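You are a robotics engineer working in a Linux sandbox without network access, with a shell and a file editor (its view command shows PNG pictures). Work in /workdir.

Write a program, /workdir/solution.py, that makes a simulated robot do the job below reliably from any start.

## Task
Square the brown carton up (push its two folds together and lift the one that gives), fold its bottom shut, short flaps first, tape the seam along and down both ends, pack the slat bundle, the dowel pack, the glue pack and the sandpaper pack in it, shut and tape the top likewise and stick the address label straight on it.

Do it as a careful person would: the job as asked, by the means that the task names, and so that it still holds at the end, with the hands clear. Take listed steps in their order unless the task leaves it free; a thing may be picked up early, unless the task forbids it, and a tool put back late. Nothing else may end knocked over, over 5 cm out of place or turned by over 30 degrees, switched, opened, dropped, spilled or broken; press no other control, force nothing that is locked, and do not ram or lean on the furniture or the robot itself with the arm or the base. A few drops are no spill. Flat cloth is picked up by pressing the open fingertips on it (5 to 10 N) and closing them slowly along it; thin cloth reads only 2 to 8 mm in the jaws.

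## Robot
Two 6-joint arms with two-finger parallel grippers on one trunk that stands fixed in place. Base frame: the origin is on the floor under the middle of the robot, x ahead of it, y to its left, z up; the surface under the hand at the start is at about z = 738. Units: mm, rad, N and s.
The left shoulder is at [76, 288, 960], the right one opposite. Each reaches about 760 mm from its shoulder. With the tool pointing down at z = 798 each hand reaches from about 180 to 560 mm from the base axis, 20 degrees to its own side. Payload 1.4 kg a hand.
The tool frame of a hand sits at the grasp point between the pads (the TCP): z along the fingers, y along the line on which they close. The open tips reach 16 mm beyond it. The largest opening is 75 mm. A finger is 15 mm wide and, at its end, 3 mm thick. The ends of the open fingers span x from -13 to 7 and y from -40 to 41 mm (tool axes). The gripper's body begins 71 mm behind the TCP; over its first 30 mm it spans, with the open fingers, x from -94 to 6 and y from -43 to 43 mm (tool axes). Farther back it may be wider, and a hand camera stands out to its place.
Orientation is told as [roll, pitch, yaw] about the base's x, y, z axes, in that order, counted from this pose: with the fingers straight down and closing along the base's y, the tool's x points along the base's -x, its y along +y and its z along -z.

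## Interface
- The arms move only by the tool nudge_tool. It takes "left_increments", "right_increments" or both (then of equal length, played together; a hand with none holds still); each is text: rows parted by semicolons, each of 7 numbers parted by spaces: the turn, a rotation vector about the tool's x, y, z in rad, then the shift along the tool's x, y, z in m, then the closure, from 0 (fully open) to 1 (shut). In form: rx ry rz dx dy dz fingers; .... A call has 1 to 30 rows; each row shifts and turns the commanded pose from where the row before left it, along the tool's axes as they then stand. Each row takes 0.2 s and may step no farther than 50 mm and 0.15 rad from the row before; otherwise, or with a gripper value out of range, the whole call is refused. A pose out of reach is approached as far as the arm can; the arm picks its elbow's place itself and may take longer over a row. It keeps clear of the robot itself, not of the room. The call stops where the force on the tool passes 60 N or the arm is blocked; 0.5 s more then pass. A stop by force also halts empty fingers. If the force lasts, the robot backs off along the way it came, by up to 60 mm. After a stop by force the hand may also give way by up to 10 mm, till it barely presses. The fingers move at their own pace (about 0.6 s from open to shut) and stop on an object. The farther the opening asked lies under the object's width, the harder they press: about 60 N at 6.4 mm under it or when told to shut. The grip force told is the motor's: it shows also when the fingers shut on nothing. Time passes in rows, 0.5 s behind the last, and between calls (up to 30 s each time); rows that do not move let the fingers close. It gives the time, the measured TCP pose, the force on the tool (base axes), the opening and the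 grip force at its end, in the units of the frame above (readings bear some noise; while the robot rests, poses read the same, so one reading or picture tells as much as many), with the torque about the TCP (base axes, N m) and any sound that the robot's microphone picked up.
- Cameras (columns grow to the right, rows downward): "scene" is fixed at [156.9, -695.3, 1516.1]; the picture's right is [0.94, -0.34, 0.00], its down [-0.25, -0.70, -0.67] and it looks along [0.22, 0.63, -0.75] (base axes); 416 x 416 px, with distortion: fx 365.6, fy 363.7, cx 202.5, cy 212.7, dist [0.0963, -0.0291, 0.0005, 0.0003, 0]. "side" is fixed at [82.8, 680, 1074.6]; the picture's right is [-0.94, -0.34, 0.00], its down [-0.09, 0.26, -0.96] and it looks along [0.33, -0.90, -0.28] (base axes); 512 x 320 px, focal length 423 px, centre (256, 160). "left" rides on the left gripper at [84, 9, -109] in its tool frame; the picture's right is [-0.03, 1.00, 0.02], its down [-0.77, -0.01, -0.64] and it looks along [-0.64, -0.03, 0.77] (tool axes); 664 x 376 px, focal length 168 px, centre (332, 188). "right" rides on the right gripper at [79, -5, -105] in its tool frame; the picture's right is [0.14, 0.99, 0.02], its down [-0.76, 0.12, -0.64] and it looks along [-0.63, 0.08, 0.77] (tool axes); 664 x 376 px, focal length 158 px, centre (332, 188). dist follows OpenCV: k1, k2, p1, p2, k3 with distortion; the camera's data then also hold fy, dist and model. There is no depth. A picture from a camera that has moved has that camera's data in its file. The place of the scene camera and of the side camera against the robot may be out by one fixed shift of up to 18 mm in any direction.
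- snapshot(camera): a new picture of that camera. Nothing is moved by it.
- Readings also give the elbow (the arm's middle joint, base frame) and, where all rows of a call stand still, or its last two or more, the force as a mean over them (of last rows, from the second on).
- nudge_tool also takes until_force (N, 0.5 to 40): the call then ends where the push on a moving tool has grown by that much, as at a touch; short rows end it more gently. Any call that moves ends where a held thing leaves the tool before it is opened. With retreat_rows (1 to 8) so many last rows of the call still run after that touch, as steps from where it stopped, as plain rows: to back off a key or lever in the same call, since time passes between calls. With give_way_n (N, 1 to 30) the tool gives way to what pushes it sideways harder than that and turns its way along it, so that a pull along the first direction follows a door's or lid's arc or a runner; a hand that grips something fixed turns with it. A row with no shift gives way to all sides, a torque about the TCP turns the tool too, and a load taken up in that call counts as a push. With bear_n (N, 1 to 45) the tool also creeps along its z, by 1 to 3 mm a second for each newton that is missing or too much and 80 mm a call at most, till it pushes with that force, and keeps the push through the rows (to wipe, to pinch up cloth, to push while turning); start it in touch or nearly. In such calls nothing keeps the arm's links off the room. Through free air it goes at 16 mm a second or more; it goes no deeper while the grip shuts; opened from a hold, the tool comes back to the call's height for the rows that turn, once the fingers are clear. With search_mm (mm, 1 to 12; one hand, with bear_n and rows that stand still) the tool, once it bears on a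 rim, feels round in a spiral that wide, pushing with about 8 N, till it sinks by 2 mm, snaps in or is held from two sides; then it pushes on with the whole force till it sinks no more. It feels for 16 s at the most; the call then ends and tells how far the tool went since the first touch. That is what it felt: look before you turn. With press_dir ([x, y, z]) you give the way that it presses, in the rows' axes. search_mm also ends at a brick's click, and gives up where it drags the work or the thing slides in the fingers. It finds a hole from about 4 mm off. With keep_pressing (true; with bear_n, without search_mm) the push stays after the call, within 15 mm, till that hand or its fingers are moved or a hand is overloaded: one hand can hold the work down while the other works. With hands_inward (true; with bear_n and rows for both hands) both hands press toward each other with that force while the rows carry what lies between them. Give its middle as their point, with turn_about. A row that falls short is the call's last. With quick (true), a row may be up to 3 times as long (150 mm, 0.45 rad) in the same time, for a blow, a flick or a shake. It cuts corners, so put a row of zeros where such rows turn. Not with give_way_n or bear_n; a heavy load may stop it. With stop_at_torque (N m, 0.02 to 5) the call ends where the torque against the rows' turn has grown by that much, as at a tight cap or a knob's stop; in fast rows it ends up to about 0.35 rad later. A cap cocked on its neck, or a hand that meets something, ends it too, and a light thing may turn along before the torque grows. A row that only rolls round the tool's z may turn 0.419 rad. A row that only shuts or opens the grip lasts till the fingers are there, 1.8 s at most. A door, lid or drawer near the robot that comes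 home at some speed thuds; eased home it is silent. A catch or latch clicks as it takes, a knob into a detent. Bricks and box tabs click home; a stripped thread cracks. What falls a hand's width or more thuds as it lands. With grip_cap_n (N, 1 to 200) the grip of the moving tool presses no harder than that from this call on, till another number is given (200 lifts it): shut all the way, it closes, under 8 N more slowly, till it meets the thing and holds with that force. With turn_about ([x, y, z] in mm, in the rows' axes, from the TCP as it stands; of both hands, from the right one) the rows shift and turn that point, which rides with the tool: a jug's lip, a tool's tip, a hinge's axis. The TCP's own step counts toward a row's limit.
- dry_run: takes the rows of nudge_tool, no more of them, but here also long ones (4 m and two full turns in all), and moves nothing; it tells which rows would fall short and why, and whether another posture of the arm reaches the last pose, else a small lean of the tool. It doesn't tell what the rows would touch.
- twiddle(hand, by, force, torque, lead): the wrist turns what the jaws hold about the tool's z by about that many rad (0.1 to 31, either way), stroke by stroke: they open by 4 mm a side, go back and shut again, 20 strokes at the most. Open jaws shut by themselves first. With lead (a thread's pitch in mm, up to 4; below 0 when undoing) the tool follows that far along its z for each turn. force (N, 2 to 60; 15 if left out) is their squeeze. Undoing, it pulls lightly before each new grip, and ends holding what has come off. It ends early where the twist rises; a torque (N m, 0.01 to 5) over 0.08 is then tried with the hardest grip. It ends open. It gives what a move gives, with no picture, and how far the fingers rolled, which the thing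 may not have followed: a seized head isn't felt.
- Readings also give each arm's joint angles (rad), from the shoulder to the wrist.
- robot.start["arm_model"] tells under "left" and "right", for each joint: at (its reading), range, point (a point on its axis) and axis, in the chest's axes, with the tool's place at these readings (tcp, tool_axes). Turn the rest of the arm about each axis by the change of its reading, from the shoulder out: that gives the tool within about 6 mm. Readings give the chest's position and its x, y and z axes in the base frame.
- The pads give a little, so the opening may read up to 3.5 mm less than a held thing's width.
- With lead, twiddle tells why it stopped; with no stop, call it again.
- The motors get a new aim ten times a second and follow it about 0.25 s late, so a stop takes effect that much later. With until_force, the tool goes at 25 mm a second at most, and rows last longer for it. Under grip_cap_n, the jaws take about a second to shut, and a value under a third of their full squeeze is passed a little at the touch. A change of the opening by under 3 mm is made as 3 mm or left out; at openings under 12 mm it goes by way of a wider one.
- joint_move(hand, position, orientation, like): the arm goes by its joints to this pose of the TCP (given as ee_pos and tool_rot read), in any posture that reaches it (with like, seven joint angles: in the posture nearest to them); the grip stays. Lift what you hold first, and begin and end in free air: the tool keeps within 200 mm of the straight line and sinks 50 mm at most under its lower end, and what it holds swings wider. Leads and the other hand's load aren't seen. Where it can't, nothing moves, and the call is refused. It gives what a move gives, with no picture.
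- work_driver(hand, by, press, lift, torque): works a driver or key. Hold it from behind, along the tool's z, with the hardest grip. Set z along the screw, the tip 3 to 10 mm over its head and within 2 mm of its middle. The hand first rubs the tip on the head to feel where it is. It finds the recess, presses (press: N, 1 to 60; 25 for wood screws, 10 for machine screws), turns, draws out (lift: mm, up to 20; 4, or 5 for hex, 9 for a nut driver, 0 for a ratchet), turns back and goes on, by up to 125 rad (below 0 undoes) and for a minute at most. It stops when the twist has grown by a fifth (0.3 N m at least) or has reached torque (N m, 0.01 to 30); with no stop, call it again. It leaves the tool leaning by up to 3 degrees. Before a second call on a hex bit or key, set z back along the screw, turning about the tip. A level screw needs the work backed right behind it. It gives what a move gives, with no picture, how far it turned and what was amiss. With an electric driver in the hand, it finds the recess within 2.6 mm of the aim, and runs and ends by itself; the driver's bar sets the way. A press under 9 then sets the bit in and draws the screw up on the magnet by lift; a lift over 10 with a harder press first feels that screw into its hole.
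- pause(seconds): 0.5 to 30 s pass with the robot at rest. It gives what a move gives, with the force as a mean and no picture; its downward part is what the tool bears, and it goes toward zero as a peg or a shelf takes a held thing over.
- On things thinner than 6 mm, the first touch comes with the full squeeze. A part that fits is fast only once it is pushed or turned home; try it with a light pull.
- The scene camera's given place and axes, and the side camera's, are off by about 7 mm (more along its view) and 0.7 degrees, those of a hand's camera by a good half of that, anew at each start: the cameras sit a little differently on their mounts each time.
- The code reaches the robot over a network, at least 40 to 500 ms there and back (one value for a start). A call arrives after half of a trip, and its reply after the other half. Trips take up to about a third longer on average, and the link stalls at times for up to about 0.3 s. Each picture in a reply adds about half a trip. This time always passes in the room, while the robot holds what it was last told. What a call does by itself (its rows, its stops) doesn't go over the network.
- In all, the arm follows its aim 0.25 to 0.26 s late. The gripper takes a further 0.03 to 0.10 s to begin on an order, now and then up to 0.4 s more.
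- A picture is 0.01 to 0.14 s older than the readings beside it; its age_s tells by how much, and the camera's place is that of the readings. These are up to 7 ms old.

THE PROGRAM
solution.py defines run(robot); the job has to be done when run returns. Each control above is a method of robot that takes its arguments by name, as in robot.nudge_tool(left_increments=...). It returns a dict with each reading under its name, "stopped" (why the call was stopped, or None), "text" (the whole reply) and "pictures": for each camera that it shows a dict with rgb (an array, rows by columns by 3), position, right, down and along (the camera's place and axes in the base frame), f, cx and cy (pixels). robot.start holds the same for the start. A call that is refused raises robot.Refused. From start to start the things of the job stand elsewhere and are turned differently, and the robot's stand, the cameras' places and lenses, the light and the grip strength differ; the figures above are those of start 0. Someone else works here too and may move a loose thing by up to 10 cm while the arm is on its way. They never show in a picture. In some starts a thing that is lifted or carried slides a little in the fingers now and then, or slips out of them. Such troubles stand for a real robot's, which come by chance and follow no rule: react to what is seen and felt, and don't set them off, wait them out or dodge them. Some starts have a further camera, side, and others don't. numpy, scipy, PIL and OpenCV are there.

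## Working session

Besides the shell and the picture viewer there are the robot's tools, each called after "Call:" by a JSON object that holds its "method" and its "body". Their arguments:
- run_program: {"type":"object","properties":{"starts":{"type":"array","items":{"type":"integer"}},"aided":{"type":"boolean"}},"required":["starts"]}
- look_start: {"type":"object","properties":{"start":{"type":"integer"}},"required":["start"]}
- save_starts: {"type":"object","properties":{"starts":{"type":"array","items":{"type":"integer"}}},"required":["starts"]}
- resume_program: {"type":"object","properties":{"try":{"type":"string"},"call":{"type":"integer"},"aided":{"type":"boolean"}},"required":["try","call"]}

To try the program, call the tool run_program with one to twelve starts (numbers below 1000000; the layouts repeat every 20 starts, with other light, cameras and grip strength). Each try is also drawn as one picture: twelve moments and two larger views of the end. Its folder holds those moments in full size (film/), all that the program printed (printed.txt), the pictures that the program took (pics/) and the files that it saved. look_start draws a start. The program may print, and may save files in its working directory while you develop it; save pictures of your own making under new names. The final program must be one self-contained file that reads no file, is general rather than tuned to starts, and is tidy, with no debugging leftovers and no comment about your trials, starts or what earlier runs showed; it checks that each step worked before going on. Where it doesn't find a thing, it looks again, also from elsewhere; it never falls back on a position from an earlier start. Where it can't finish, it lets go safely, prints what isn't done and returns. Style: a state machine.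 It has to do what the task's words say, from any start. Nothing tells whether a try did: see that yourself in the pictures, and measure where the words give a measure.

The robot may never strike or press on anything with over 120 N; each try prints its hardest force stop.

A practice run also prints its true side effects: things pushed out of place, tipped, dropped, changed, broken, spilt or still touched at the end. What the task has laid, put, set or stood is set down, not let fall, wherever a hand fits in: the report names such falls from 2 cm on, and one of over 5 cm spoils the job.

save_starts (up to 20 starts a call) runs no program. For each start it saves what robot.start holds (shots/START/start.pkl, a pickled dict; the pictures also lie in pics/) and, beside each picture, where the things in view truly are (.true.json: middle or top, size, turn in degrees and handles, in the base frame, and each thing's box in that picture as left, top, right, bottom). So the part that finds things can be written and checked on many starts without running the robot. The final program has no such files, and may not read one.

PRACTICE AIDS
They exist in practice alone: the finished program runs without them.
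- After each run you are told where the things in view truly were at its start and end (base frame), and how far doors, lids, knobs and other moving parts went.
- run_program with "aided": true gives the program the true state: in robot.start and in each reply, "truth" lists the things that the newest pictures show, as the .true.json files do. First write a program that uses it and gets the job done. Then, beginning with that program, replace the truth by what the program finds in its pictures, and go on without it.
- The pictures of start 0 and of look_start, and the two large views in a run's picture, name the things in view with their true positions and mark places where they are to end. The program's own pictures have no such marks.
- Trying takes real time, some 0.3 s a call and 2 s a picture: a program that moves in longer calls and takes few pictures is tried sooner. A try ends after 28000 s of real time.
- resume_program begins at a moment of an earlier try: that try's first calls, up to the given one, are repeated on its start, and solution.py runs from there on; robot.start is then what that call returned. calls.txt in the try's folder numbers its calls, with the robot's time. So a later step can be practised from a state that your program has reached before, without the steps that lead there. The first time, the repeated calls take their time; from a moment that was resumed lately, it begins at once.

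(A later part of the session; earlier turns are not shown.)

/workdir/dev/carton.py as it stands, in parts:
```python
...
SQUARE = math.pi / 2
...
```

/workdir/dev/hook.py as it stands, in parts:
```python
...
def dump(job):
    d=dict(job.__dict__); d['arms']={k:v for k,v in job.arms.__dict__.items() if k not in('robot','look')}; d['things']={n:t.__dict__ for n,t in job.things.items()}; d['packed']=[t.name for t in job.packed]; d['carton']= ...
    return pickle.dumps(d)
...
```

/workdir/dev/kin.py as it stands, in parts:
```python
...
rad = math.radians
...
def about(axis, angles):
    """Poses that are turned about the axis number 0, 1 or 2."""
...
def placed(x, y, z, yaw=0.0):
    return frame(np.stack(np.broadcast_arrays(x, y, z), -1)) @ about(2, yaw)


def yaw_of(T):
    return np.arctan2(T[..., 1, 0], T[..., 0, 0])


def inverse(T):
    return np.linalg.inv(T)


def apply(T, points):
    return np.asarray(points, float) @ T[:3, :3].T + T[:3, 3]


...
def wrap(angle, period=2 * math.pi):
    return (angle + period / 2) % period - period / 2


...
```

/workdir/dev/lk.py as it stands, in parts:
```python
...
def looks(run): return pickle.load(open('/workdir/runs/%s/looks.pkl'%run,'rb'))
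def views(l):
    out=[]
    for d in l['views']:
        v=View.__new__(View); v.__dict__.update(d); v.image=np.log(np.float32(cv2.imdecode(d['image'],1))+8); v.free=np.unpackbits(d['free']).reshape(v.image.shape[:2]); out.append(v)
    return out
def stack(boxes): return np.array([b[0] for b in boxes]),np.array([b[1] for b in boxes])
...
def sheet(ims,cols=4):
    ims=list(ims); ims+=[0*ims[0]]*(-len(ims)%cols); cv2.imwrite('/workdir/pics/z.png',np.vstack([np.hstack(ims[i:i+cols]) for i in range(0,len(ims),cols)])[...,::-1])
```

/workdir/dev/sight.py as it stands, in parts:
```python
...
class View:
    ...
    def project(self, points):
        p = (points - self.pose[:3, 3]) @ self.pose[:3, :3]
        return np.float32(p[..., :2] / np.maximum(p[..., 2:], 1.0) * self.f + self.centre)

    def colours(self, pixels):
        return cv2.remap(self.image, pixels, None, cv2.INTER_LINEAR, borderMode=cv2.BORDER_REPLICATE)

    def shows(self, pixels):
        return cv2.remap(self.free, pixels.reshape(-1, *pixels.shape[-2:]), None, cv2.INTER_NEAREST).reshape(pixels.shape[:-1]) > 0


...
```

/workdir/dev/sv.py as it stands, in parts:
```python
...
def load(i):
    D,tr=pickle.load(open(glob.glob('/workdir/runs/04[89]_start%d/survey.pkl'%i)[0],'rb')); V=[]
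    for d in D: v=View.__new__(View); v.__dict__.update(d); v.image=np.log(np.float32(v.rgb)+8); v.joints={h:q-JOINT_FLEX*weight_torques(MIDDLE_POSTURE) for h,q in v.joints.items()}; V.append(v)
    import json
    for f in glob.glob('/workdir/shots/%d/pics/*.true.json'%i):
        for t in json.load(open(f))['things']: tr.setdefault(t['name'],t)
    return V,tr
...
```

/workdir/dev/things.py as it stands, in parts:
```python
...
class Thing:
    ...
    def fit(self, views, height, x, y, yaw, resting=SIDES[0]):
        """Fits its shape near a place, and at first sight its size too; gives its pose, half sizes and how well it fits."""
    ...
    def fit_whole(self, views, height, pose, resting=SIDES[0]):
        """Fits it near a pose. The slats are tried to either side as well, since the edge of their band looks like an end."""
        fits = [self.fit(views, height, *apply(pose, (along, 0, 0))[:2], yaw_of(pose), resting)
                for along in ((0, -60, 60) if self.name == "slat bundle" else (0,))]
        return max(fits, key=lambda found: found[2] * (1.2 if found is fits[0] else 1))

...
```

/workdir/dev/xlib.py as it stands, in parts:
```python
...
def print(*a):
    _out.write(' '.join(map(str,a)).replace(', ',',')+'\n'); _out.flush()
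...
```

```bash
cd /workdir/dev; sed -n 300,480p bench.py; cat lk.py; sed -n 40,170p things.py
```

```text
    def feel_table(self, poses):
        """Lowers the fingertips to the table; poses gives each hand's pose at a height. Tells the heights at which they touch."""
        heights = {h: -9.0 for h in HANDS}
        for _ in range(2):
            self.arms.move({h: poses(h, heights[h] - 2) for h in HANDS}, step=10, rows=2)
            heights = {h: self.arms.tip(h)[2] - self.floor for h in HANDS}
        if max(heights.values()) > 12:
            raise Trouble("the fingers have come down on something")
        return heights

    def shove(self, start, goal, contacts, steepness, clamp, scene_at, check):
        """Pushes a thing along with fingertips. With a clamping force they go right down to the table;
        else they rise when they bear down on the thing, which would lock it to the table."""
        options, stages = self.shove_options(start, goal, contacts, steepness)
        ways = self.plan(options, [scene_at(T) for T in stages], "push it along")

        def pose(hand, T, gap, up=0.0, force=0.0):
            point, out = contacts[hand]
            tip = apply(T, point + gap * out + (up + table[hand]) * EZ)
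            return self.touching(hand, options[hand].poses[ways[hand], 0, :3, :3], tip, -force * T[:3, :3] @ out)

        table = {h: 0.0 for h in HANDS}
        for hand in contacts:
            self.arms.grip(hand, 0)
        self.go({h: pose(h, start, 22, 50) for h in contacts})
        start = check()
        self.arms.move({h: pose(h, start, 18, 25) for h in contacts}, step=10)
        if clamp:
            table = self.feel_table(lambda h, up: pose(h, start, 18, up))
        way = [blend(start, goal, s) for s in np.linspace(0, 1 + 8 / apart(start, goal), 12)]
        parts = [way] if clamp else [way[:4], way[4:8], way[8:], way[-1:]]
        lead_in, relief = [(start, 18), (start, 3)], dict.fromkeys(contacts, 0.0)
        for part in parts:
            self.arms.move({h: [pose(h, *step) for step in lead_in] + [pose(h, T, 3, relief[h], clamp) for T in part] for h in contacts}, step=10)
            lead_in, relief = [], {h: np.clip(relief[h] + 2 * (self.arms.force(h)[2] - 1.5), 0, 18) for h in contacts}
        self.arms.move({h: [pose(h, goal, *step) for step in ((3, 0), (18, 0), (22, 50))] for h in contacts}, step=10)

    def slide_carton(self, goal):
        """Slides the lying carton between two fingertips at its folds, or turns or pushes the shut one by its walls."""
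        carton, start = self.carton, self.carton.place()
        if carton.pitch:
            fold = 204 if carton.shear > 1 else 124
            choices = [{h: (vec(-SIDE[h] * fold, ahead, 0.5), -SIDE[h] * EX) for h in HANDS} for ahead in (0, 35, -35, 70, -70, 100, 115)]
        else:
            shift, turned, height = (inverse(start) @ goal)[:3, 3], wrap(yaw_of(goal) - carton.yaw), top_of(carton)[2, 3] - self.floor - 25
            walls = [(vec(-80 * np.sign(turned), 89, 0), EY), (vec(124, 55 * np.sign(turned), 0), EX)]
            choices = []
            if np.abs(shift).max() > 150 * abs(turned):
                back = -np.sign(shift) * np.eye(3)[np.abs(shift).argmax()]
                walls, goal, height = [(back * (124, 89, 0), back)], start @ frame(np.abs(back) * shift), min(height, 110)
                choices = [{h: ((back + 0.82 * s * SIDE[h] * np.cross(back, EZ)) * (124, 89, 0) + height * EZ, back) for h in HANDS} for s in (1, -1)]
            choices[:0] = [{h: (s * SIDE[h] * point + height * EZ, s * SIDE[h] * out) for h in HANDS} for s in (1, -1) for point, out in walls]
        scene_at = lambda T: self.around() + carton.moved(T).boxes()

        def rating(*way):
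            options, stages = self.shove_options(start, *way)
            return min(choose(options, [scene_at(T) for T in stages])[0], 20)

        def check():
            self.glance()
            return self.carton.place()

        tries = []
        places = goal, blend(start, goal, 0.6), shifted(start, (goal - start)[:3, 3] * 0.4), blend(start, goal, 0.3)
        for steepness, place in itertools.product((0.7, 0.2), places):
            tries += [(rating(place, contacts, steepness), place, contacts, steepness) for contacts in choices]
            score, place, contacts, steepness = max(tries, key=lambda t: t[0])
            if score >= 12:
                break
        self.shove(start, place, contacts, steepness, 4.0 if carton.pitch else 0.0, scene_at, check)
        self.carton = self.carton.moved(place)
        self.inspect()

    # ------------------------------------------------------------ picking up and putting down
    def carry_options(self, thing, grips, liking, goals, rise):
        """For each hand, every grip with every goal: over the thing, at it, over the goal and at that."""
        last = (goals[:, None] @ grips).reshape(-1, 4, 4)
        first, liking = np.tile(thing.pose @ grips, (len(goals), 1, 1)), np.broadcast_to(liking, (len(goals), len(grips))).ravel()
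        return {h: Options(np.stack([above(h, first, 55), first, above(h, last, rise), last], 1), self.jaws_for(thing) - 8, liking=liking)
                for h in HANDS}

    @staticmethod
    def width_of(thing):
        return 2 * (GUN_HANDLE[1] if thing.name == "tape gun" else thing.half)[1]

    def jaws_for(self, thing):
        return WIDEST if side_of(thing.pose) % 2 else min(self.width_of(thing) + 26, WIDEST)

    def holds(self, hand):
        thing, grip = self.held[hand]
        return -10 < self.arms.width(hand) - self.width_of(thing) < (42 if side_of(thing.pose) % 2 else 10 + 18 * abs(grip[2, 1]))

    def room_round(self, thing, poses, plenty=10.0, boxes=None):
        """How far a thing is from the other things, or from the boxes given, at each of these poses."""
        shape = balls_in_hand(thing, np.eye(4))
        balls = np.array([np.c_[apply(pose, shape[:, :3]), shape[:, 3]] for pose in poses.reshape(-1, 4, 4)])
        return gap_to_boxes(balls, boxes or self.scene(thing)[1:], plenty).reshape(poses.shape[:-2])

    def in_the_open(self, thing, pose):
        """The pose nearest to this one at which no part of the thing is under the plate that bears the arms."""
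        if self.room_round(thing, pose, 20.0, TRUNK) >= 20:
            return pose
        poses = shifted(pose, vec(*[turn(EZ, rad(heading)) @ (length * EX) for length in range(0, 121, 15) for heading in range(0, 360, 30)]))
        return poses[np.argmax(self.room_round(thing, poses, 20.0, TRUNK) + self.room_round(thing, poses, 5.0))]

    def pick(self, thing, hand, grip, rise):
        arms, firmly = self.arms, thing.name == "tape gun"
        arms.grip(hand, self.jaws_for(thing))
        self.go({hand: above(hand, thing.pose @ grip, 55)})
        self.check_on(thing, hand)
        thing.home = thing.pose if thing.home is None else thing.home
        arms.move({hand: [above(hand, thing.pose @ grip, up) for up in (45, 0)]}, step=12)
        if not firmly:
            arms.settle(hand)
        arms.grip(hand, 0, 200 if firmly else 22)
        grip = inverse(thing.pose) @ blend(thing.pose @ grip, arms.pose(hand), 0.5)
        self.held[hand], arms.carried[hand] = (thing, grip), balls_in_hand(thing, grip)
        if firmly:
            arms.weight[hand] = GUN_WEIGHT, apply(inverse(grip), GUN_CENTRE)
        if self.holds(hand):
            way = [thing.pose, self.in_the_open(thing, thing.pose)]
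            arms.move({hand: [above(hand, T @ grip, 15) for T in way] * (way[1] is not way[0]) + [above(hand, way[1] @ grip, rise)]}, step=12)
            thing.pose = way[1]
        if not self.holds(hand):
            raise Trouble(f"the {thing.name} isn't in the hand")

    def put_down(self, hand, goal, rise=55):
        """Lowers the held thing, which hangs over its goal, and lets go of it."""
        arms, (thing, grip) = self.arms, self.held[hand]
        if self.holds(hand):
            arms.move({hand: [above(hand, goal @ grip, up) for up in (min(rise, 115), 10, -3)]}, step=15, rows=3)
        if not self.holds(hand):
            raise Trouble(f"the {thing.name} has slipped out")
        if thing.name in PACKS:
            arms.settle(hand)
        else:
            arms.weight[hand] = 0.0, TIP
            arms.move({hand: shifted(goal @ grip, -3 * EZ)}, rows=3)
        arms.grip(hand, min(arms.width(hand) + (14 if thing.name in PACKS else 30), WIDEST))
        self.forget_load(hand)
        thing.pose = goal
        if thing.name in PACKS:
            self.part_with(thing, hand, goal @ grip)
        arms.move({hand: [above(hand, goal @ grip, up) for up in (np.clip(rise, 55, 115), max(rise, 55))]}, step=20)

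    def part_with(self, pack, hand, T):
        """Lifts the open hand a little from a pose. A pack that clings to a finger is set down again and twisted off."""
        arms, before = self.arms, self.arms.look(hand)
        top = apply(pack.pose, np.stack(np.meshgrid(np.linspace(-0.9, 0.9, 30), np.linspace(-0.8, 0.8, 15), 1), -1)[:, :, 0] * pack.half)
        pixels = before.project(top)
        for twist in (8, -8, 14, -14):
            arms.move({hand: above(hand, T, 22)}, step=8)
            after = arms.look(hand)
            came, stayed = (np.std(after.colours(p) - before.colours(pixels), axis=(0, 1)).sum() for p in (pixels, after.project(top)))
            LOG("     part %.2f %.2f" % (came, stayed), "CLINGS" * int(came < 0.85 * stayed))
            if came >= 0.85 * stayed:
                return
            arms.move({hand: [shifted(T, -8 * EZ), shifted(T @ frame(TIP) @ about(1, rad(twist)) @ frame(-TIP), -12 * EZ), T]}, step=4)
        self.lost.append(pack)
        raise Trouble(f"the {pack.name} clings to a finger")

    def forget_load(self, hand):
        del self.held[hand]
        self.arms.carried[hand], self.arms.weight[hand] = NO_BALLS, (0.0, TIP)

    def is_free(self, thing, poses, zones=(), margin=22.0):
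        """Whether the thing would lie on the table at these poses, off all other things and out of the zones."""
        boxes = thing.boxes(np.eye(4))
        spread = np.stack(np.meshgrid(np.linspace(-1, 1, 5), (-1, 1), 0), -1).reshape(-1, 3)
        rim = np.vstack([apply(part, spread * half) for part, half in boxes])
        points = rim @ poses[..., :3, :3].swapaxes(-1, -2) + poses[..., None, :3, 3]
        others = [box for other in self.things.values() if other is not thing for box in other.boxes()] + [self.footprint(self.carton)]
        borne = self.on_table(points[..., len(spread) * (len(boxes) > 1):, :], margin)
        return borne.all(-1) & ~(covered(points, others + TRUNK[:1], margin) | covered(points, zones)).any(-1)
"""looks loader: L=looks('051_start0'); views(l); crop(); sheet()"""
from dbg import *
import glob
def looks(run): return pickle.load(open('/workdir/runs/%s/looks.pkl'%run,'rb'))
def views(l):
    out=[]
    for d in l['views']:
        v=View.__new__(View); v.__dict__.update(d); v.image=np.log(np.float32(cv2.imdecode(d['image'],1))+8); v.free=np.unpackbits(d['free']).reshape(v.image.shape[:2]); out.append(v)
    return out
def stack(boxes): return np.array([b[0] for b in boxes]),np.array([b[1] for b in boxes])
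def crop(v,c,r,sets=(),n=330,text=''):
    c=np.asarray(c,float); eye=v.pose[:3,3]; R=aim(c-eye,EZ); g=np.linspace(-r,r,n); X,Y=np.meshgrid(g,g); px=v.project(c+X[...,None]*R[:,1]-Y[...,None]*R[:,0])
    im=np.ascontiguousarray(np.uint8(255*(np.clip(np.exp(v.colours(px))-8,0,255)/255*(.5+.5*v.shows(px))[...,None])**.8))
    for boxes,col in sets:
        poses,halves=stack(boxes)
        b,_,u=edge_points(halves,r/20); P=np.einsum('nab,nb->na',poses[b,:3,:3],halves[b]*u)+poses[b,:3,3]; P=P[first_hit(eye,P-eye,poses,halves)>.998]
        d=(P-eye)@R; d=d[d[:,2]>1]; d=d[:,:2]/d[:,2:]*np.linalg.norm(c-eye)/r*(n-1)/2
        for a,bb in d[np.abs(d).max(1)<n/2-1]: im[int(n/2-a),int(n/2+bb)]=col
    cv2.putText(im,text,(3,14),0,.45,(255,255,0),1); return im
def raw(v,w=500): return cv2.resize(np.uint8((np.exp(v.image)-7.9)*(.6+.4*v.free[...,None])),(w,w*376//664),interpolation=cv2.INTER_AREA)
def sheet(ims,cols=4):
    ims=list(ims); ims+=[0*ims[0]]*(-len(ims)%cols); cv2.imwrite('/workdir/pics/z.png',np.vstack([np.hstack(ims[i:i+cols]) for i in range(0,len(ims),cols)])[...,::-1])


BENT_LABEL = Shape(label_plates, np.zeros(7), KINDS["label"][2][0][1], 10, False)


def find_table(views, height):
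    """The table as a box. Its edges are lines at its height on which the views agree."""
    slopes, count = 0.0, 1.0
    for view in views:
        pixels = view.project(MAP + (0, 0, height))
        seen = cv2.erode(np.uint8(view.shows(pixels)), np.ones((7, 7)))[..., None, None]
        slopes, count = slopes + seen * np.stack(np.gradient(cv2.GaussianBlur(view.colours(pixels), (0, 0), 1.5), axis=(0, 1)), -1), count + seen

    def best_place(yaw):
        axes = about(2, yaw)[:2, :2]
        steep = np.linalg.norm(slopes.reshape(-1, 3, 2) @ axes, axis=1)
        votes, places = np.maximum(steep - 2 * steep[:, ::-1], 0) / (steep.sum(1, keepdims=True) + 0.02), MAP[..., :2].reshape(-1, 2) @ axes
        score, middle = 0.0, []
        for axis, middles in enumerate((np.arange(380, 720, 4), np.arange(-300, 200, 4))):
            counts, bins = np.histogram(places[:, axis], 600, (-1200, 1200), weights=votes[:, axis])
            lines = np.convolve(counts, (-1, -1, -1, -1, 0, 1, 2, 2, 2, 1, 0, -1, -1, -1, -1), "same")
            both = sum(np.interp(middles + s * TABLE_HALF[axis], bins[1:] - 2, lines) for s in (1, -1))
            score, middle = score + both.max(), middle + [middles[both.argmax()]]
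        return score, *(axes @ middle), height, yaw

    guesses = [place[1:] for place in sorted(map(best_place, np.radians(range(-45, 46))))[-12:]]
    top = Shape(lambda rows: (placed(*rows.T)[:, None], np.tile(TABLE_HALF * (1, 1, 0.01), (len(rows), 1, 1))), guesses[0], (0, 0, 0), 40, False)
    rows = [top.settle(guess, (15, 15, 0, 0.02), views, (5, 2.5)) for guess in guesses]
    return placed(*rows[top.evidence(rows, views, 6.0)[0].argmax()]) @ placed(0, 0, -TABLE_HALF[2])


def agreement(views, points, hue):
    """How far the views agree that these points have a hue, from 0 to 1."""
    pixels = [view.project(points.reshape(len(points), -1, 3)) for view in views]
    shown = [view.shows(p) for view, p in zip(views, pixels)]
    shares = [np.clip(2 * (view.colours(p) @ hue - np.median(view.image @ hue)) - 0.4, 0, 1) for view, p in zip(views, pixels)]
    return (np.where(shown, shares, 0.4).min(0) * np.any(shown, 0)).reshape(points.shape[:-1])


def handle_lines(views, table):
    """Poses along whose x the views show the gun's red handle and then its roll; the best first."""
    places = MAP[::3, ::3, None] + (table[2, 3] + TABLE_HALF[2] + np.arange(15, 140, 12))[:, None] * EZ
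    redness = (agreement(views, places, RED) * covered(places, [(table, TABLE_HALF)], 60)).ravel()
    places = places.reshape(-1, 3)[np.argsort(0.1 * np.random.default_rng(0).random(len(redness)) - redness)[:500]]
    turns = (about(2, np.radians(range(0, 360, 10)))[:, None] @ about(1, np.radians(range(-40, 41, 10)))).reshape(-1, 4, 4)
    along = lambda hue, *distances: agreement(views, places[:, None, None] + turns[:, None, :3, 0] * vec(*distances)[:, None], hue)
    scores = along(RED, -80, -50, -25, 0, 25, 50) @ (-1, 1, 1, 1, 1, 1) + along(ORANGE, 90, 125, 160).sum(-1)
    while True:
        place, way = np.unravel_index(scores.argmax(), scores.shape)
        yield shifted(turns[way], places[place])
        scores[np.outer(np.linalg.norm(places - places[place], axis=1) < 60, turns[:, :3, 0] @ turns[way, :3, 0] > 0.9)] = -1


class Thing:
    """Something that stands on the table; its pose is that of its middle. The label's is half way up its feeder."""

    def __init__(self, name):
        self.name, self.half, self.tint = name, vec(*KINDS[name][0]), KINDS[name][2][0][1]
        self.pose, self.home, self.clarity = None, None, 0.0

    def boxes(self, pose=None):
        pose = self.pose if pose is None else pose
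        return [Solid(pose @ part, half) for part, half in BULK.get(self.name, [(np.eye(4), self.half)])]

    def parts(self):
        """The poses, in its own axes, and the half sizes of the boxes that it looks like."""
        return map(np.array, zip(*LOOKS.get(self.name, [(np.eye(4), self.half)])))

    def is_in_sight(self, pose, views):
        """Whether the views would show each of its parts at this pose."""
        points = vec(*[apply(pose @ part, np.outer((-0.6, 0, 0.6), half * EX)) for part, half in zip(*self.parts())])
        return np.any([view.shows(view.project(points)) for view in views], (0, 2)).all()

    def fit(self, views, height, x, y, yaw, resting=SIDES[0]):
        """Fits its shape near a place, and at first sight its size too; gives its pose, half sizes and how well it fits."""
        size, guess, (parts, halves) = self.half.max(), (x, y, height, yaw, 1), self.parts()
        boxes = lambda rows: (placed(*rows[:, :2].T, rows[:, 2] + rows[:, 4] * self.half[2], rows[:, 3])[:, None] @ resting @ parts,
                              rows[:, None, 4:] * halves)
        shape = Shape(boxes, guess, self.tint, 10 if size < 200 else 16, self.name in PACKS)
        spread = 8 + size / 12, 8 + size / 12, 1.5, 0.03 + 10 / size, 0 if self.clarity else KINDS[self.name][1]
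        values = shape.settle(guess, spread, views, (4.5, 3, 2, 1.4, 1))
        x, y, _, yaw, scale = values
        total, seen = shape.evidence([values], views, 3.0)[:, 0]
        return placed(x, y, height + scale * self.half[2], yaw) @ resting, scale * self.half, total / (seen + 8) * (abs(scale - 1) < 0.12)

    def fit_whole(self, views, height, pose, resting=SIDES[0]):
        """Fits it near a pose. The slats are tried to either side as well, since the edge of their band looks like an end."""
        fits = [self.fit(views, height, *apply(pose, (along, 0, 0))[:2], yaw_of(pose), resting)
                for along in ((0, -60, 60) if self.name == "slat bundle" else (0,))]
        return max(fits, key=lambda found: found[2] * (1.2 if found is fits[0] else 1))

    def resting(self, height):
        """Its tilt, and how far it is raised over a table of this height."""
        return inverse(placed(*self.pose[:2, 3], height + self.half[2], yaw_of(self.pose))) @ self.pose

    def search_fallen(self, views, table):
        """Looks for the tape gun at any tilt and height, for it may have come to stand on its roll or lean on something."""
        (parts, halves), found = self.parts(), []
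        guesses = [vec(0, 0, 0, rad(roll), 0, 0) for roll in range(0, 360, 20)]
        for handle in itertools.islice(handle_lines(views, table), 3):
            poses = lambda rows: shifted(handle @ about(2, rows[:, 5]) @ about(1, rows[:, 4]) @ about(0, rows[:, 3]) @ inverse(GUN_HANDLE[0]), rows[:, :3])
            shape = Shape(lambda rows: (poses(rows)[:, None] @ parts, np.tile(halves, (len(rows), 1, 1))), guesses[0], self.tint, 10, False)
            rows = np.array([shape.settle(guess, (14, 14, 14, 0.25, 0.15, 0.15), views, (6, 4.5, 3, 2, 1.4, 1)) for guess in guesses])
            total, seen = shape.evidence(rows, views, 3.0)
            found += zip(poses(rows), total / (seen + 8))
        pose, fit = max(found, key=lambda f: f[1])
        resting = self.fit(views, table[2, 3] + TABLE_HALF[2], *pose[:2, 3], yaw_of(pose), SIDES[side_of(pose)])
        return resting if resting[2] > fit - 0.12 else (pose, self.half, fit - 0.08)

    def search(self, views, table, others, allowed, yaws):
        """Looks for it on a map of the table and fits its shape where it may be."""
        height = table[2, 3] + TABLE_HALF[2]
        colours, seen = colour_map(views, height + self.half[2] * (2 if self.name == "label" else 1.3))
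        valid = seen & covered(MAP, [(table, TABLE_HALF)], -4) & ~covered(MAP, others, 8)
        plan, found = {"tape gun": LOOKS["tape gun"], "leaflet": [LEAFLET_FOOT]}.get(self.name, [(np.eye(4), self.half)]), []
        for top_tint, self.tint in KINDS[self.name][2]:
            for *place, contrast in itertools.islice(spots(plan, colours @ top_tint, valid, allowed, yaws), 5):
                pose, _, fit = self.fit(views, height, *place)
                if not covered(pose[:3, 3], others) and self.is_in_sight(pose, views):
                    found.append((fit * contrast, self.tint, pose))
        if not found:
            return None, self.half, 0.0
        NOTE.append(found)
        _, self.tint, pose = max(found, key=lambda f: f[0])
        return self.fit_whole(views, height, pose)
```

```bash
cd /workdir/dev; cat > z5.py <<'E'
from lk import *
import os
cv2.setNumThreads(1)
n=0
for f in sorted(glob.glob('/workdir/runs/0[6-9]*/looks.pkl')+glob.glob('/workdir/runs/1*/looks.pkl')):
    r=f.split('/')[-2]
    try: job=load(r); L=looks(r)
    except Exception as e: continue
    out=[]
    for l in L:
        if l['who']=='thing' and l['name']=='slat bundle' and l.get('truth') is not None:
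            t=job.things[l['name']]; V=views(l); tr=l['truth']
            tr=np.asarray(tr if not isinstance(tr,tuple) else tr[0])
            d=lambda T: np.linalg.norm(T[:2,3]-tr[:2,3])
            a=t.fit(V,job.floor,*l['prior'][:2,3],yaw_of(l['prior'])); b=t.fit_whole(V,job.floor,l['prior'])
            out.append('p%.0f %.0f/%.2f%s'%(d(l['prior']),d(a[0]),a[2]/t.clarity,'' if np.allclose(a[0],b[0]) else ' NEW %.0f/%.2f'%(d(b[0]),b[2]/t.clarity)))
    if out: print(r,'; '.join(out),flush=True)
E
timeout 500 python3 z5.py 2>&1 | tail -40; cat /tmp/fk.out
```

```text
Traceback (most recent call last):
  File "/workdir/dev/z5.py", line 16, in <module>
    out.append('p%.0f %.0f/%.2f%s'%(d(l['prior']),d(a[0]),a[2]/t.clarity,'' if np.allclose(a[0],b[0]) else ' NEW %.0f/%.2f'%(d(b[0]),b[2]/t.clarity)))
                                    ~^^^^^^^^^^^^
  File "/workdir/dev/z5.py", line 14, in <lambda>
    d=lambda T: np.linalg.norm(T[:2,3]-tr[:2,3])
                                       ~~^^^^^^
IndexError: too many indices for array: array is 0-dimensional, but 2 were indexed
```

```bash
cd /workdir/dev; grep -n "truth" hook.py | head -20
```

```text
11:    def __init__(s,r): s.r=r; s.n=0; s.start=r.start; s.Refused=r.Refused; s.truth={}; s.fresh={}; s.t=0
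15:        r=s.take(s.r.snapshot(**k)); t={t['name'].replace('brown carton ',''):t for t in r.get('truth') or []}; s.truth.update(t); s.fresh.update(t); return r
54:    def truth(s):
59:        t=s.truth()
60:        if t is None and r.truth: r.snapshot(camera='scene'); t=s.truth()
61:        if SAVE: Dev.looks.append(dict(call=r.n,who=who,state=s.state,prior=tuple(prior),truth=t and tuple(t[0]),miss=t and t[1],note=t and t[2],views=[dict(v.__dict__,image=cv2.imencode('.png',np.uint8(np.exp(v.image)-7.5))[1],free=np.packbits(v.free)) for v in views]))
77:        if SAVE: Dev.looks.append(dict(call=s.arms.robot.n,who='thing',name=thing.name,prior=b,half=thing.half,truth=t,views=[dict(v.__dict__,image=cv2.imencode('.png',np.uint8(np.exp(v.image)-7.5))[1],free=np.packbits(v.free)) for v in views]))
93:            finally: Dev.looks.append(dict(call=s.arms.robot.n,who='survey',truth=dict(s.arms.robot.truth),floor=s.floor,table=s.table,views=[dict(v.__dict__,image=cv2.imencode('.png',np.uint8(np.exp(v.image)-7.5))[1],free=np.packbits(v.free)) for v in views]))
94:            T=s.arms.robot.truth; LOG('   found',*['%s %.0f/%.2f'%(n[:4],np.linalg.norm(t.pose[:2,3]-T[k]['centre'][:2]),t.clarity) for n,t in s.things.items() for k in [{'tape gun':'red tape gun','label':'address label'}.get(n,n)] if k in T],'floor err %.1f'%(s.floor+11.5-T['slat bundle']['centre'][2]) if T else ''); return
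128:    t=job.truth(); LOG('     peek',r.n,*(['axis %.0f'%np.degrees(math.acos(np.clip(-RP[0][2,2],-1,1)))] if t else []),*([show(t[0]),t[2]] if t else []),*[job.arms.tip(h)-(0,0,job.floor) for h in HANDS],*([{k:v for k,v in r.fresh.get('address label',{}).items() if k not in('name','box','size')}] if 'label' in job.state else []))
131:    r=job.arms.robot; t=r.fresh.get('address label'); Dev.looks.append(dict(call=r.n,who='label',near=near,truth=t,views=pack_views(views)))
```

```bash
cd /workdir/dev; python3 - <<'E'
s=open('z5.py').read()
s=s.replace("tr=np.asarray(tr if not isinstance(tr,tuple) else tr[0])","tr=np.array(tr['centre'])").replace("tr[:2,3]","tr[:2]")
open('z5.py','w').write(s)
E
timeout 550 python3 z5.py 2>&1 | tail -60; cat /tmp/fk.out
```

```text
060_start42 p3 4/2.47; p2 3/2.26
060_start43 p3 2/1.39; p2 2/1.41
060_start47 p2 2/1.71; p1 2/1.42
064_start47 p1 1/2.04; p1 2/1.73
064_start49 p1 1/1.77; p2 1/1.70
064_start52 p3 3/1.69; p5 5/1.63
064_start54 p0 1/1.26; p5 3/1.19
070_start49 p2 1/1.52; p4 2/1.51
070_start64 p2 2/1.07; p2 2/1.02
070_start75 p1 2/1.27; p0 2/1.23
071_start93 p92 102/0.16 NEW 46/0.88; p92 82/0.23 NEW 31/0.49; p3 9/0.97; p9 2/1.23
072_start103 p3 1/1.36; p2 4/1.17
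072_start104 p1 1/1.20; p2 3/1.19
072_start105 p4 3/1.47; p4 7/1.43
072_start108 p1 1/1.26; p3 2/1.14
072_start110 p2 3/0.94; p2 4/0.84
072_start111 p2 1/1.51; p4 1/1.46
072_start112 p2 3/0.86; p1 8/0.87
072_start113 p2 1/1.13; p4 4/1.06
072_start117 p1 1/1.16; p3 3/1.17
072_start118 p1 1/1.04; p3 1/0.97
072_start119 p3 3/1.20; p4 4/1.12
073_start111 p2 1/1.56; p4 3/1.49
076_start118 p1 3/0.98; p2 0/1.05
076_start15 p1 0/1.54; p4 5/1.59
076_start6 p1 1/1.38; p2 3/1.54
078_start15 p1 1/1.28; p2 4/1.30
078_start18 p3 1/1.31; p2 3/1.17
078_start6 p1 1/1.35; p2 3/1.51
079_start10 p1 0/0.84; p5 4/0.71
079_start12 p2 3/1.09; p3 7/1.10
079_start18 p2 2/1.28; p2 4/1.19
080_start118 p2 2/0.97; p1 1/0.96
080_start12 p3 4/1.15; p4 6/1.24
081_start12 p2 3/1.06; p2 8/1.08
081_start3 p3 2/1.45; p2 2/1.21
083_start123 p2 2/1.36; p4 4/1.33
083_start149 p2 1/1.36; p4 4/1.26
089_start154 p0 4/1.11; p4 9/0.89
089_start169 p1 1/1.23; p1 4/1.18
095_start218 p2 2/1.17; p4 4/1.11
```

```bash
cd /workdir/dev; cat /tmp/fk.out; sed -n 1,154p find.py | grep -v '^$' | sed -n 25,125p; sed -n 1,30p things.py
```

```text
    across: np.ndarray = np.zeros((0, 3))
    weight: np.ndarray = np.zeros(0)
    odds: np.ndarray = np.zeros((0, len(OFFSETS)))
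class Shape:
    """Boxes whose poses and half sizes follow from rows of values. Its tint sets it off from what lies behind it."""
    def __init__(self, boxes, example, tint, spacing, inner_edges):
        self.boxes, self.tint, self.spacing, self.inner_edges = boxes, np.float32(tint), spacing, inner_edges
        self.box, self.axis, self.place = edge_points(boxes(np.array([example]))[1][0], spacing)
    def build(self, rows):
        """For each row, the boxes' poses and half sizes and the middles of the pieces of their edges."""
        poses, halves = self.boxes(np.array(rows))
        own = poses[:, self.box]
        return poses, halves, np.einsum("npab,npb->npa", own[..., :3, :3], self.place * halves[:, self.box]) + own[..., :3, 3]
    def trace(self, view, poses, halves, points, pace):
        eye = view.pose[:3, 3]
        hit = lambda places: first_hit(eye, places - eye, poses, halves)
        ways = poses[self.box, :3, self.axis]
        distance = np.linalg.norm(points - eye, axis=1, keepdims=True)
        across = np.cross((points - eye) / distance, ways)
        weight = np.linalg.norm(across, axis=1, keepdims=True)
        across /= weight
        pieces = np.flatnonzero(view.shows(view.project(points)))
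        pieces = pieces[hit(points[pieces]) > 0.998]
        rim = sum(s * np.isfinite(hit(points[pieces] + 4 * s * across[pieces])) for s in (1, -1))
        if not self.inner_edges:
            outer = (rim != 0) & np.isinf(hit(points[pieces] - rim[:, None] * across[pieces]))
            pieces, rim = pieces[outer], rim[outer]
        if not len(pieces):
            return Trace(pieces)
        points, ways, distance, across, weight = (a[pieces] for a in (points, ways, distance, across, weight))
        middle, sights, rim = view.project(points)[:, None], (points - eye) / distance, rim[:, None]
        along, aside = (view.project(points + way)[:, None] - middle for way in (ways, across))
        pixels = middle + np.float32(pace * np.arange(-18, 19))[:, None] * aside
        colours = sum(view.colours(pixels + k * self.spacing / 4.6 * along) for k in range(-2, 3)) / 5
        grey, tint = colours.mean(-1), colours @ self.tint
        edge = (np.tanh(4 * np.abs(grey[:, 3:-1] - grey[:, 1:-3]))
                + np.tanh(rim * (tint[:, 4:] + tint[:, 3:-1] - tint[:, 1:-3] - tint[:, :-4]))).clip(0) ** 2
        missing = np.where(rim, 0.2, 0.6)
        # Pieces that lie over one another in the picture share their weight.
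        overlap = ((1 - np.abs(across @ sights.T) * distance / 9).clip(0) * (across @ across.T) ** 8
                   * (1 - cdist(sights, sights) * distance / (self.spacing * weight + 1)).clip(0))
        return Trace(pieces, across, weight[:, 0] / overlap.sum(1), missing + (1 - missing) * edge / (edge.mean(1, keepdims=True) + 0.01))
    def evidence(self, rows, views, slack=2.5):
        """How strongly the views speak for each row, with edges that may be off by slack mm, and how many pieces they show."""
        pace, totals = slack / 2, []
        for parts in zip(*self.build(rows)):
            traces = [self.trace(view, *parts, pace) for view in views]
            totals.append(np.sum([(t.weight @ np.log(t.odds @ bell(0, 2)[0]), t.weight.sum()) for t in traces], 0))
        return np.transpose(totals)
    def settle(self, values, spread, views, paces=(3, 1.7, 1)):
        """Draws the edges onto those in the views, and gives the values that do so."""
        count = len(values)
        values, spread, x = np.array(values), np.array(spread), np.zeros(count + 3 * len(views))
        for pace in paces:
            poses, halves, points = self.build(values + spread * (x[:count] + 0.01 * np.eye(count + 1, count, -1)))
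            traces = [self.trace(view, poses[0], halves[0], points[0], pace) for view in views]
            slopes = np.vstack([np.c_[np.einsum("kpa,pa->pk", points[1:, t.pieces] - points[0, t.pieces], t.across) / 0.01,
                                      np.kron(own, VIEW_PLAY * t.across)] for t, own in zip(traces, np.eye(len(views)))]) / pace
            odds, weight, first = np.vstack([t.odds for t in traces]), 0.4 * np.hstack([t.weight for t in traces]), x.copy()
            for width in np.geomspace(3.5, 1.6, 10):
                shifts = slopes @ (x - first)
                shares, misses = (odds - 0.1) * bell(shifts, width), (OFFSETS - shifts[:, None]) / width
                total = shares.sum(1) + 0.1
                pull = (shares * misses).sum(1) / total
                firmness = np.clip(1 + pull ** 2 - ((shares * misses ** 2).sum(1) + 0.1) / total, 0.25, 1)
                x += np.linalg.solve(slopes.T * (weight * firmness) @ slopes / width ** 2 + np.eye(len(x)), slopes.T @ (weight * pull) / width - x)
        return values + spread * x[:count]
MAP_STEP = 4.0
MAP = np.stack(np.meshgrid(np.arange(-160, 1040, MAP_STEP), np.arange(-880, 800, MAP_STEP), [0.0], indexing="ij"), -1)[:, :, 0]
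def colour_map(views, height):
    """The colours on a level plane, mostly from the views that look down most steeply, and where any view sees it."""
    total, weights, points = 0.0, 0.0, MAP + (0, 0, height)
    for view in views:
        pixels = view.project(points)
        weight = view.shows(pixels) * ((view.pose[2, 3] - height) ** 2 / ((points - view.pose[:3, 3]) ** 2).sum(-1)) ** 4
        total, weights = total + weight[..., None] * view.colours(pixels), weights + weight
    return np.float32(total / (weights[..., None] + 1e-12)), weights > 1e-5
def covered(points, boxes, margin=0.0):
    """Which points lie over or under one of these boxes."""
    inside = np.zeros(points.shape[:-1], bool)
    for pose, half in boxes:
        level = about(2, yaw_of(pose))[:3, :2]
        inside |= (np.abs((points - pose[:3, 3]) @ level) < half @ np.abs(pose[:3, :3].T @ level) + margin).all(-1)
    return inside
def spots(boxes, image, valid, allowed, yaws):
    """Where (x, y, yaw) the plan of some boxes stands out from what lies round it, and by how much; the best first."""
    size = int(max(np.linalg.norm(np.abs(pose[:2, 3]) + half[:2]) for pose, half in boxes) / MAP_STEP) + 8
    patch = MAP[:2 * size + 1, :2 * size + 1] - MAP[size, size]
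    layers, scores = np.float32(np.dstack([image * valid, image * image * valid, valid])), []
    for yaw in yaws:
        turned, parts = [(about(2, yaw) @ pose, half) for pose, half in boxes], []
        for kernel in (covered(patch, turned, -2), covered(patch, turned, 20) & ~covered(patch, turned, 4)):
            first, second, share = cv2.split(cv2.filter2D(layers, -1, np.float32(kernel / kernel.sum()), borderType=cv2.BORDER_CONSTANT))
            share = np.maximum(share, 1e-3)
            parts.append((first / share, np.sqrt(np.abs(second / share - (first / share) ** 2)), share))
        (inside, uneven, inside_share), (ring, _, ring_share) = parts
        scores.append(np.where(allowed & (inside_share > 0.5) & (ring_share > 0.3), (inside - ring - 0.5 * uneven) * inside_share, -1))
    score, best = np.max(scores, 0), np.argmax(scores, 0)
    least = max(0.3 * score.max(), 0.03)
    while score.max() > least:
        at = np.unravel_index(score.argmax(), score.shape)


# ---------------------------------------------------------------- the table and the things on it
TABLE_HALF = vec(372, 675, 50)
PACKS = ("slat bundle", "dowel pack", "glue pack", "sandpaper pack")
KINDS = {  # half sizes, the share by which they vary, and pairs of tints that may set its top and its rim off from the table
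    "tape gun": ((153, 62, 29), 0, [(tint(1, 0.2), tint(1.4, 2.2))]),
    "flat carton": ((205, 135.5, 5.5), 0, [(tint(*hue, 0.3), 4 * tint(*hue)) for hue in ((-0.2, 1), (0.6, 0.8), (1, 0), (0.6, -0.8))]),
    "label": ((57, 38, 38), 0, [(tint(0, 0, 0.6), tint(0.2, 0.4, 1.2))]),
    "leaflet": ((30, 210, 1), 0, [(tint(-1, -1.4, 0.6), tint(-0.7, -0.3, 2))]),
    "dowel pack": ((42, 23.5, 16), 0.04, [(tint(-2, 0), tint(-5, 1))]),
    "sandpaper pack": ((49.5, 25.5, 12), 0.04, [(tint(1.2, 1, 0.2), tint(2, 2, 0.3))]),
    "slat bundle": ((100, 22.5, 11.5), 0.01, [(tint(-0.2, -0.2, 1), tint(0.4, 0))]),
    "glue pack": ((54.5, 20, 17), 0.04, [(tint(-1, -1.4, 0.6), tint(-4, -5)), (tint(-1.4, 0, 0.6), tint(-5, 2))]),
}
GUN_HANDLE = (placed(-91, -17.5, 0), vec(60, 11, 15))
RED, ORANGE = tint(1, -0.5), tint(0.7, 0.7)
# How the gun rests on the table after none to three quarter turns about its length.
SIDES = placed(0, 0, vec(0, 17, -2, 20)) @ about(1, -np.radians((0, 6.6, 5, 21.4))) @ about(0, np.radians((0, 90, 180, 270)))
LEAFLET = (placed(65, 0, 131) @ about(1, rad(35.5)), vec(2, 210, 163))
LEAFLET_FOOT = (placed(-17, 0, 0), vec(14, 215, 1))
LABEL = (placed(0, 0, 38), vec(57, 38, 0.2))
FEEDER = (placed(27, 0, 0), vec(59, 60, 37))
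LOOKS = {"tape gun": [GUN_HANDLE] + [(placed(35, 9, 0, rad(30 * k)), vec(52.5, 14.2, 24)) for k in range(6)],
         "leaflet": [LEAFLET], "label": [LABEL]}
BULK = {"tape gun": [GUN_HANDLE, (placed(35, 9, 0), vec(50, 50, 29)), (placed(112, -28, 0, rad(-30)), vec(48, 22, 29))],
        "leaflet": [(placed(90, 0, 0), vec(120, 235, 3)), LEAFLET], "label": [(placed(14, 0, 0), vec(74, 64, 41))]}


def side_of(pose):
```

```bash
cd /workdir/dev; cat > z6.py <<'E'
from lk import *
import os
cv2.setNumThreads(1)
for r in sys.argv[1:]:
    job=load(r); L=looks(r)
    for l in L:
        if l['who']=='thing' and l['name']=='slat bundle' and l.get('truth') is not None:
            t=job.things[l['name']]; V=views(l); tr=l['truth']
            T=placed(*tr['centre'],rad(tr['turned_deg'] if 'turned_deg' in tr else tr['turn']))
            if abs(wrap(yaw_of(T)-yaw_of(l['prior']),math.pi))>1.2: T=T@about(2,SQUARE)
            o=[]
            for a in range(-90,91,15):
                p,_,f=t.fit(V,job.floor,*apply(T,(a,3,0))[:2],yaw_of(T)+.05); o.append('%.0f/%.0f'%((inverse(T)@p)[0,3],100*f/t.clarity))
            print(r,len(V),' '.join(o),flush=True)
E
python3 - <<'E'
import pickle
L=pickle.load(open('/workdir/runs/083_start123/looks.pkl','rb'))
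print([l['truth'] for l in L if l['who']=='thing'][:1])
E
cat /tmp/fk.out
```

```text
[{'name': 'slat bundle', 'centre': [263.0, 341.0, 761.0], 'size': [200.0, 45.0, 23.0], 'yaw': 94.0, 'tilt': 0, 'foot_top_z': [750.0, 773.0]}]
```

```bash
cd /workdir/dev; sed -i "s/rad(tr\['turned_deg'\] if 'turned_deg' in tr else tr\['turn'\])/rad(tr['yaw'])/" z6.py; timeout 550 python3 z6.py 071_start93 083_start123 089_start169 089_start154 072_start112 079_start10 072_start110 064_start52 2>&1 | tail -40; cat /tmp/fk.out
```

```text
071_start93 1 -114/17 -74/42 -47/90 -47/90 -46/88 1/114 1/114 1/114 34/97 36/96 37/92 72/67 72/72
071_start93 2 -82/23 -67/36 -67/38 -51/37 2/92 2/92 2/92 3/92 3/92 3/92 73/57 73/58 80/56
071_start93 1 -113/61 -69/93 -69/92 -24/84 -23/85 -10/97 -10/97 -9/97 40/93 72/102 72/102 90/114 91/114
071_start93 1 -69/96 -69/95 -69/95 -69/95 1/123 1/123 1/123 2/122 2/122 72/99 72/99 72/101 86/92
083_start123 1 -70/100 -69/99 -69/99 -69/92 1/136 1/136 1/136 2/136 2/136 78/44 78/44 78/44 79/44
083_start123 1 -74/78 -74/77 -73/81 -27/68 -4/133 -4/133 -4/133 -4/133 74/43 74/42 74/42 75/42 75/41
089_start169 1 -93/37 -89/36 -78/41 -78/43 -1/120 -1/120 -1/122 -0/123 23/77 24/73 70/69 70/63 85/68
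089_start169 1 -83/40 -76/51 -76/54 -76/53 -76/52 2/115 2/116 2/116 2/116 22/40 72/58 73/54 88/55
089_start154 1 -87/32 -87/32 -87/32 -41/25 2/110 3/111 4/110 5/109 6/110 74/78 75/79 76/78 77/81
089_start154 1 -87/13 -86/12 -86/12 -32/17 -32/17 7/88 8/89 10/90 11/91 12/89 78/66 79/67 80/67
072_start112 1 -71/75 -71/75 -70/76 -35/79 -34/78 -28/76 -0/86 0/86 33/38 82/18 83/18 83/19 83/19
072_start112 1 -87/86 -86/86 -64/78 -64/77 7/87 7/87 8/87 9/86 88/25 88/26 89/25 89/25 89/25
079_start10 1 -71/65 -71/66 -71/66 -29/47 -29/48 -28/66 0/83 0/83 0/83 77/11 78/11 78/11 78/10
079_start10 1 -91/65 -67/59 -67/59 -67/59 4/70 4/71 4/70 4/71 4/71 81/23 82/23 82/23 82/23
072_start110 1 -72/89 -72/90 -72/90 -28/87 -27/88 -26/88 -3/94 -2/93 76/28 76/27 76/26 76/26 84/24
072_start110 1 -66/79 -66/79 -66/80 -65/80 3/83 3/83 4/84 6/87 6/89 83/35 83/35 83/34 83/33
064_start52 1 -128/132 -82/102 0/168 0/169 1/169 1/169 1/169 1/169 1/169 1/169 63/62 98/44 98/44
064_start52 1 -127/113 -81/90 1/163 1/163 1/163 2/163 2/163 2/163 2/163 2/163 69/47 100/44 100/39
```

```bash
cd /workdir/dev; cat > z7.py <<'E'
from lk import *
import os
cv2.setNumThreads(1)
data=[]
for f in sorted(glob.glob('/workdir/runs/0[6-9]*/looks.pkl')+glob.glob('/workdir/runs/1*/looks.pkl')):
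    r=f.split('/')[-2]
    try: job=load(r); L=looks(r)
    except Exception as e: continue
    for l in L:
        if l['who']=='thing' and l['name']=='slat bundle' and l.get('truth') is not None:
            t=job.things[l['name']]; data.append((r,l,job.floor,t.half,t.clarity,t.tint))
pickle.dump(data,open('/tmp/slats.pkl','wb'))
ims=[]
for r,l,*_ in data[::2]:
    tr=l['truth']; T=placed(*tr['centre'],rad(tr['yaw'])); v=views(l)[0]
    g=np.stack(np.meshgrid(np.arange(-180,180.),np.arange(-50,50.),11.5),-1)[:,:,0]; px=v.project(apply(T,g))
    im=np.ascontiguousarray(np.uint8(np.clip(np.exp(v.colours(px))-8,0,255)*(.3+.7*v.shows(px))[...,None])); cv2.putText(im,r,(3,12),0,.4,(255,255,0),1); ims.append(im)
sheet(ims[:40],4)
E
timeout 500 python3 z7.py; cat /tmp/fk.out
```

```text
(no output)
```

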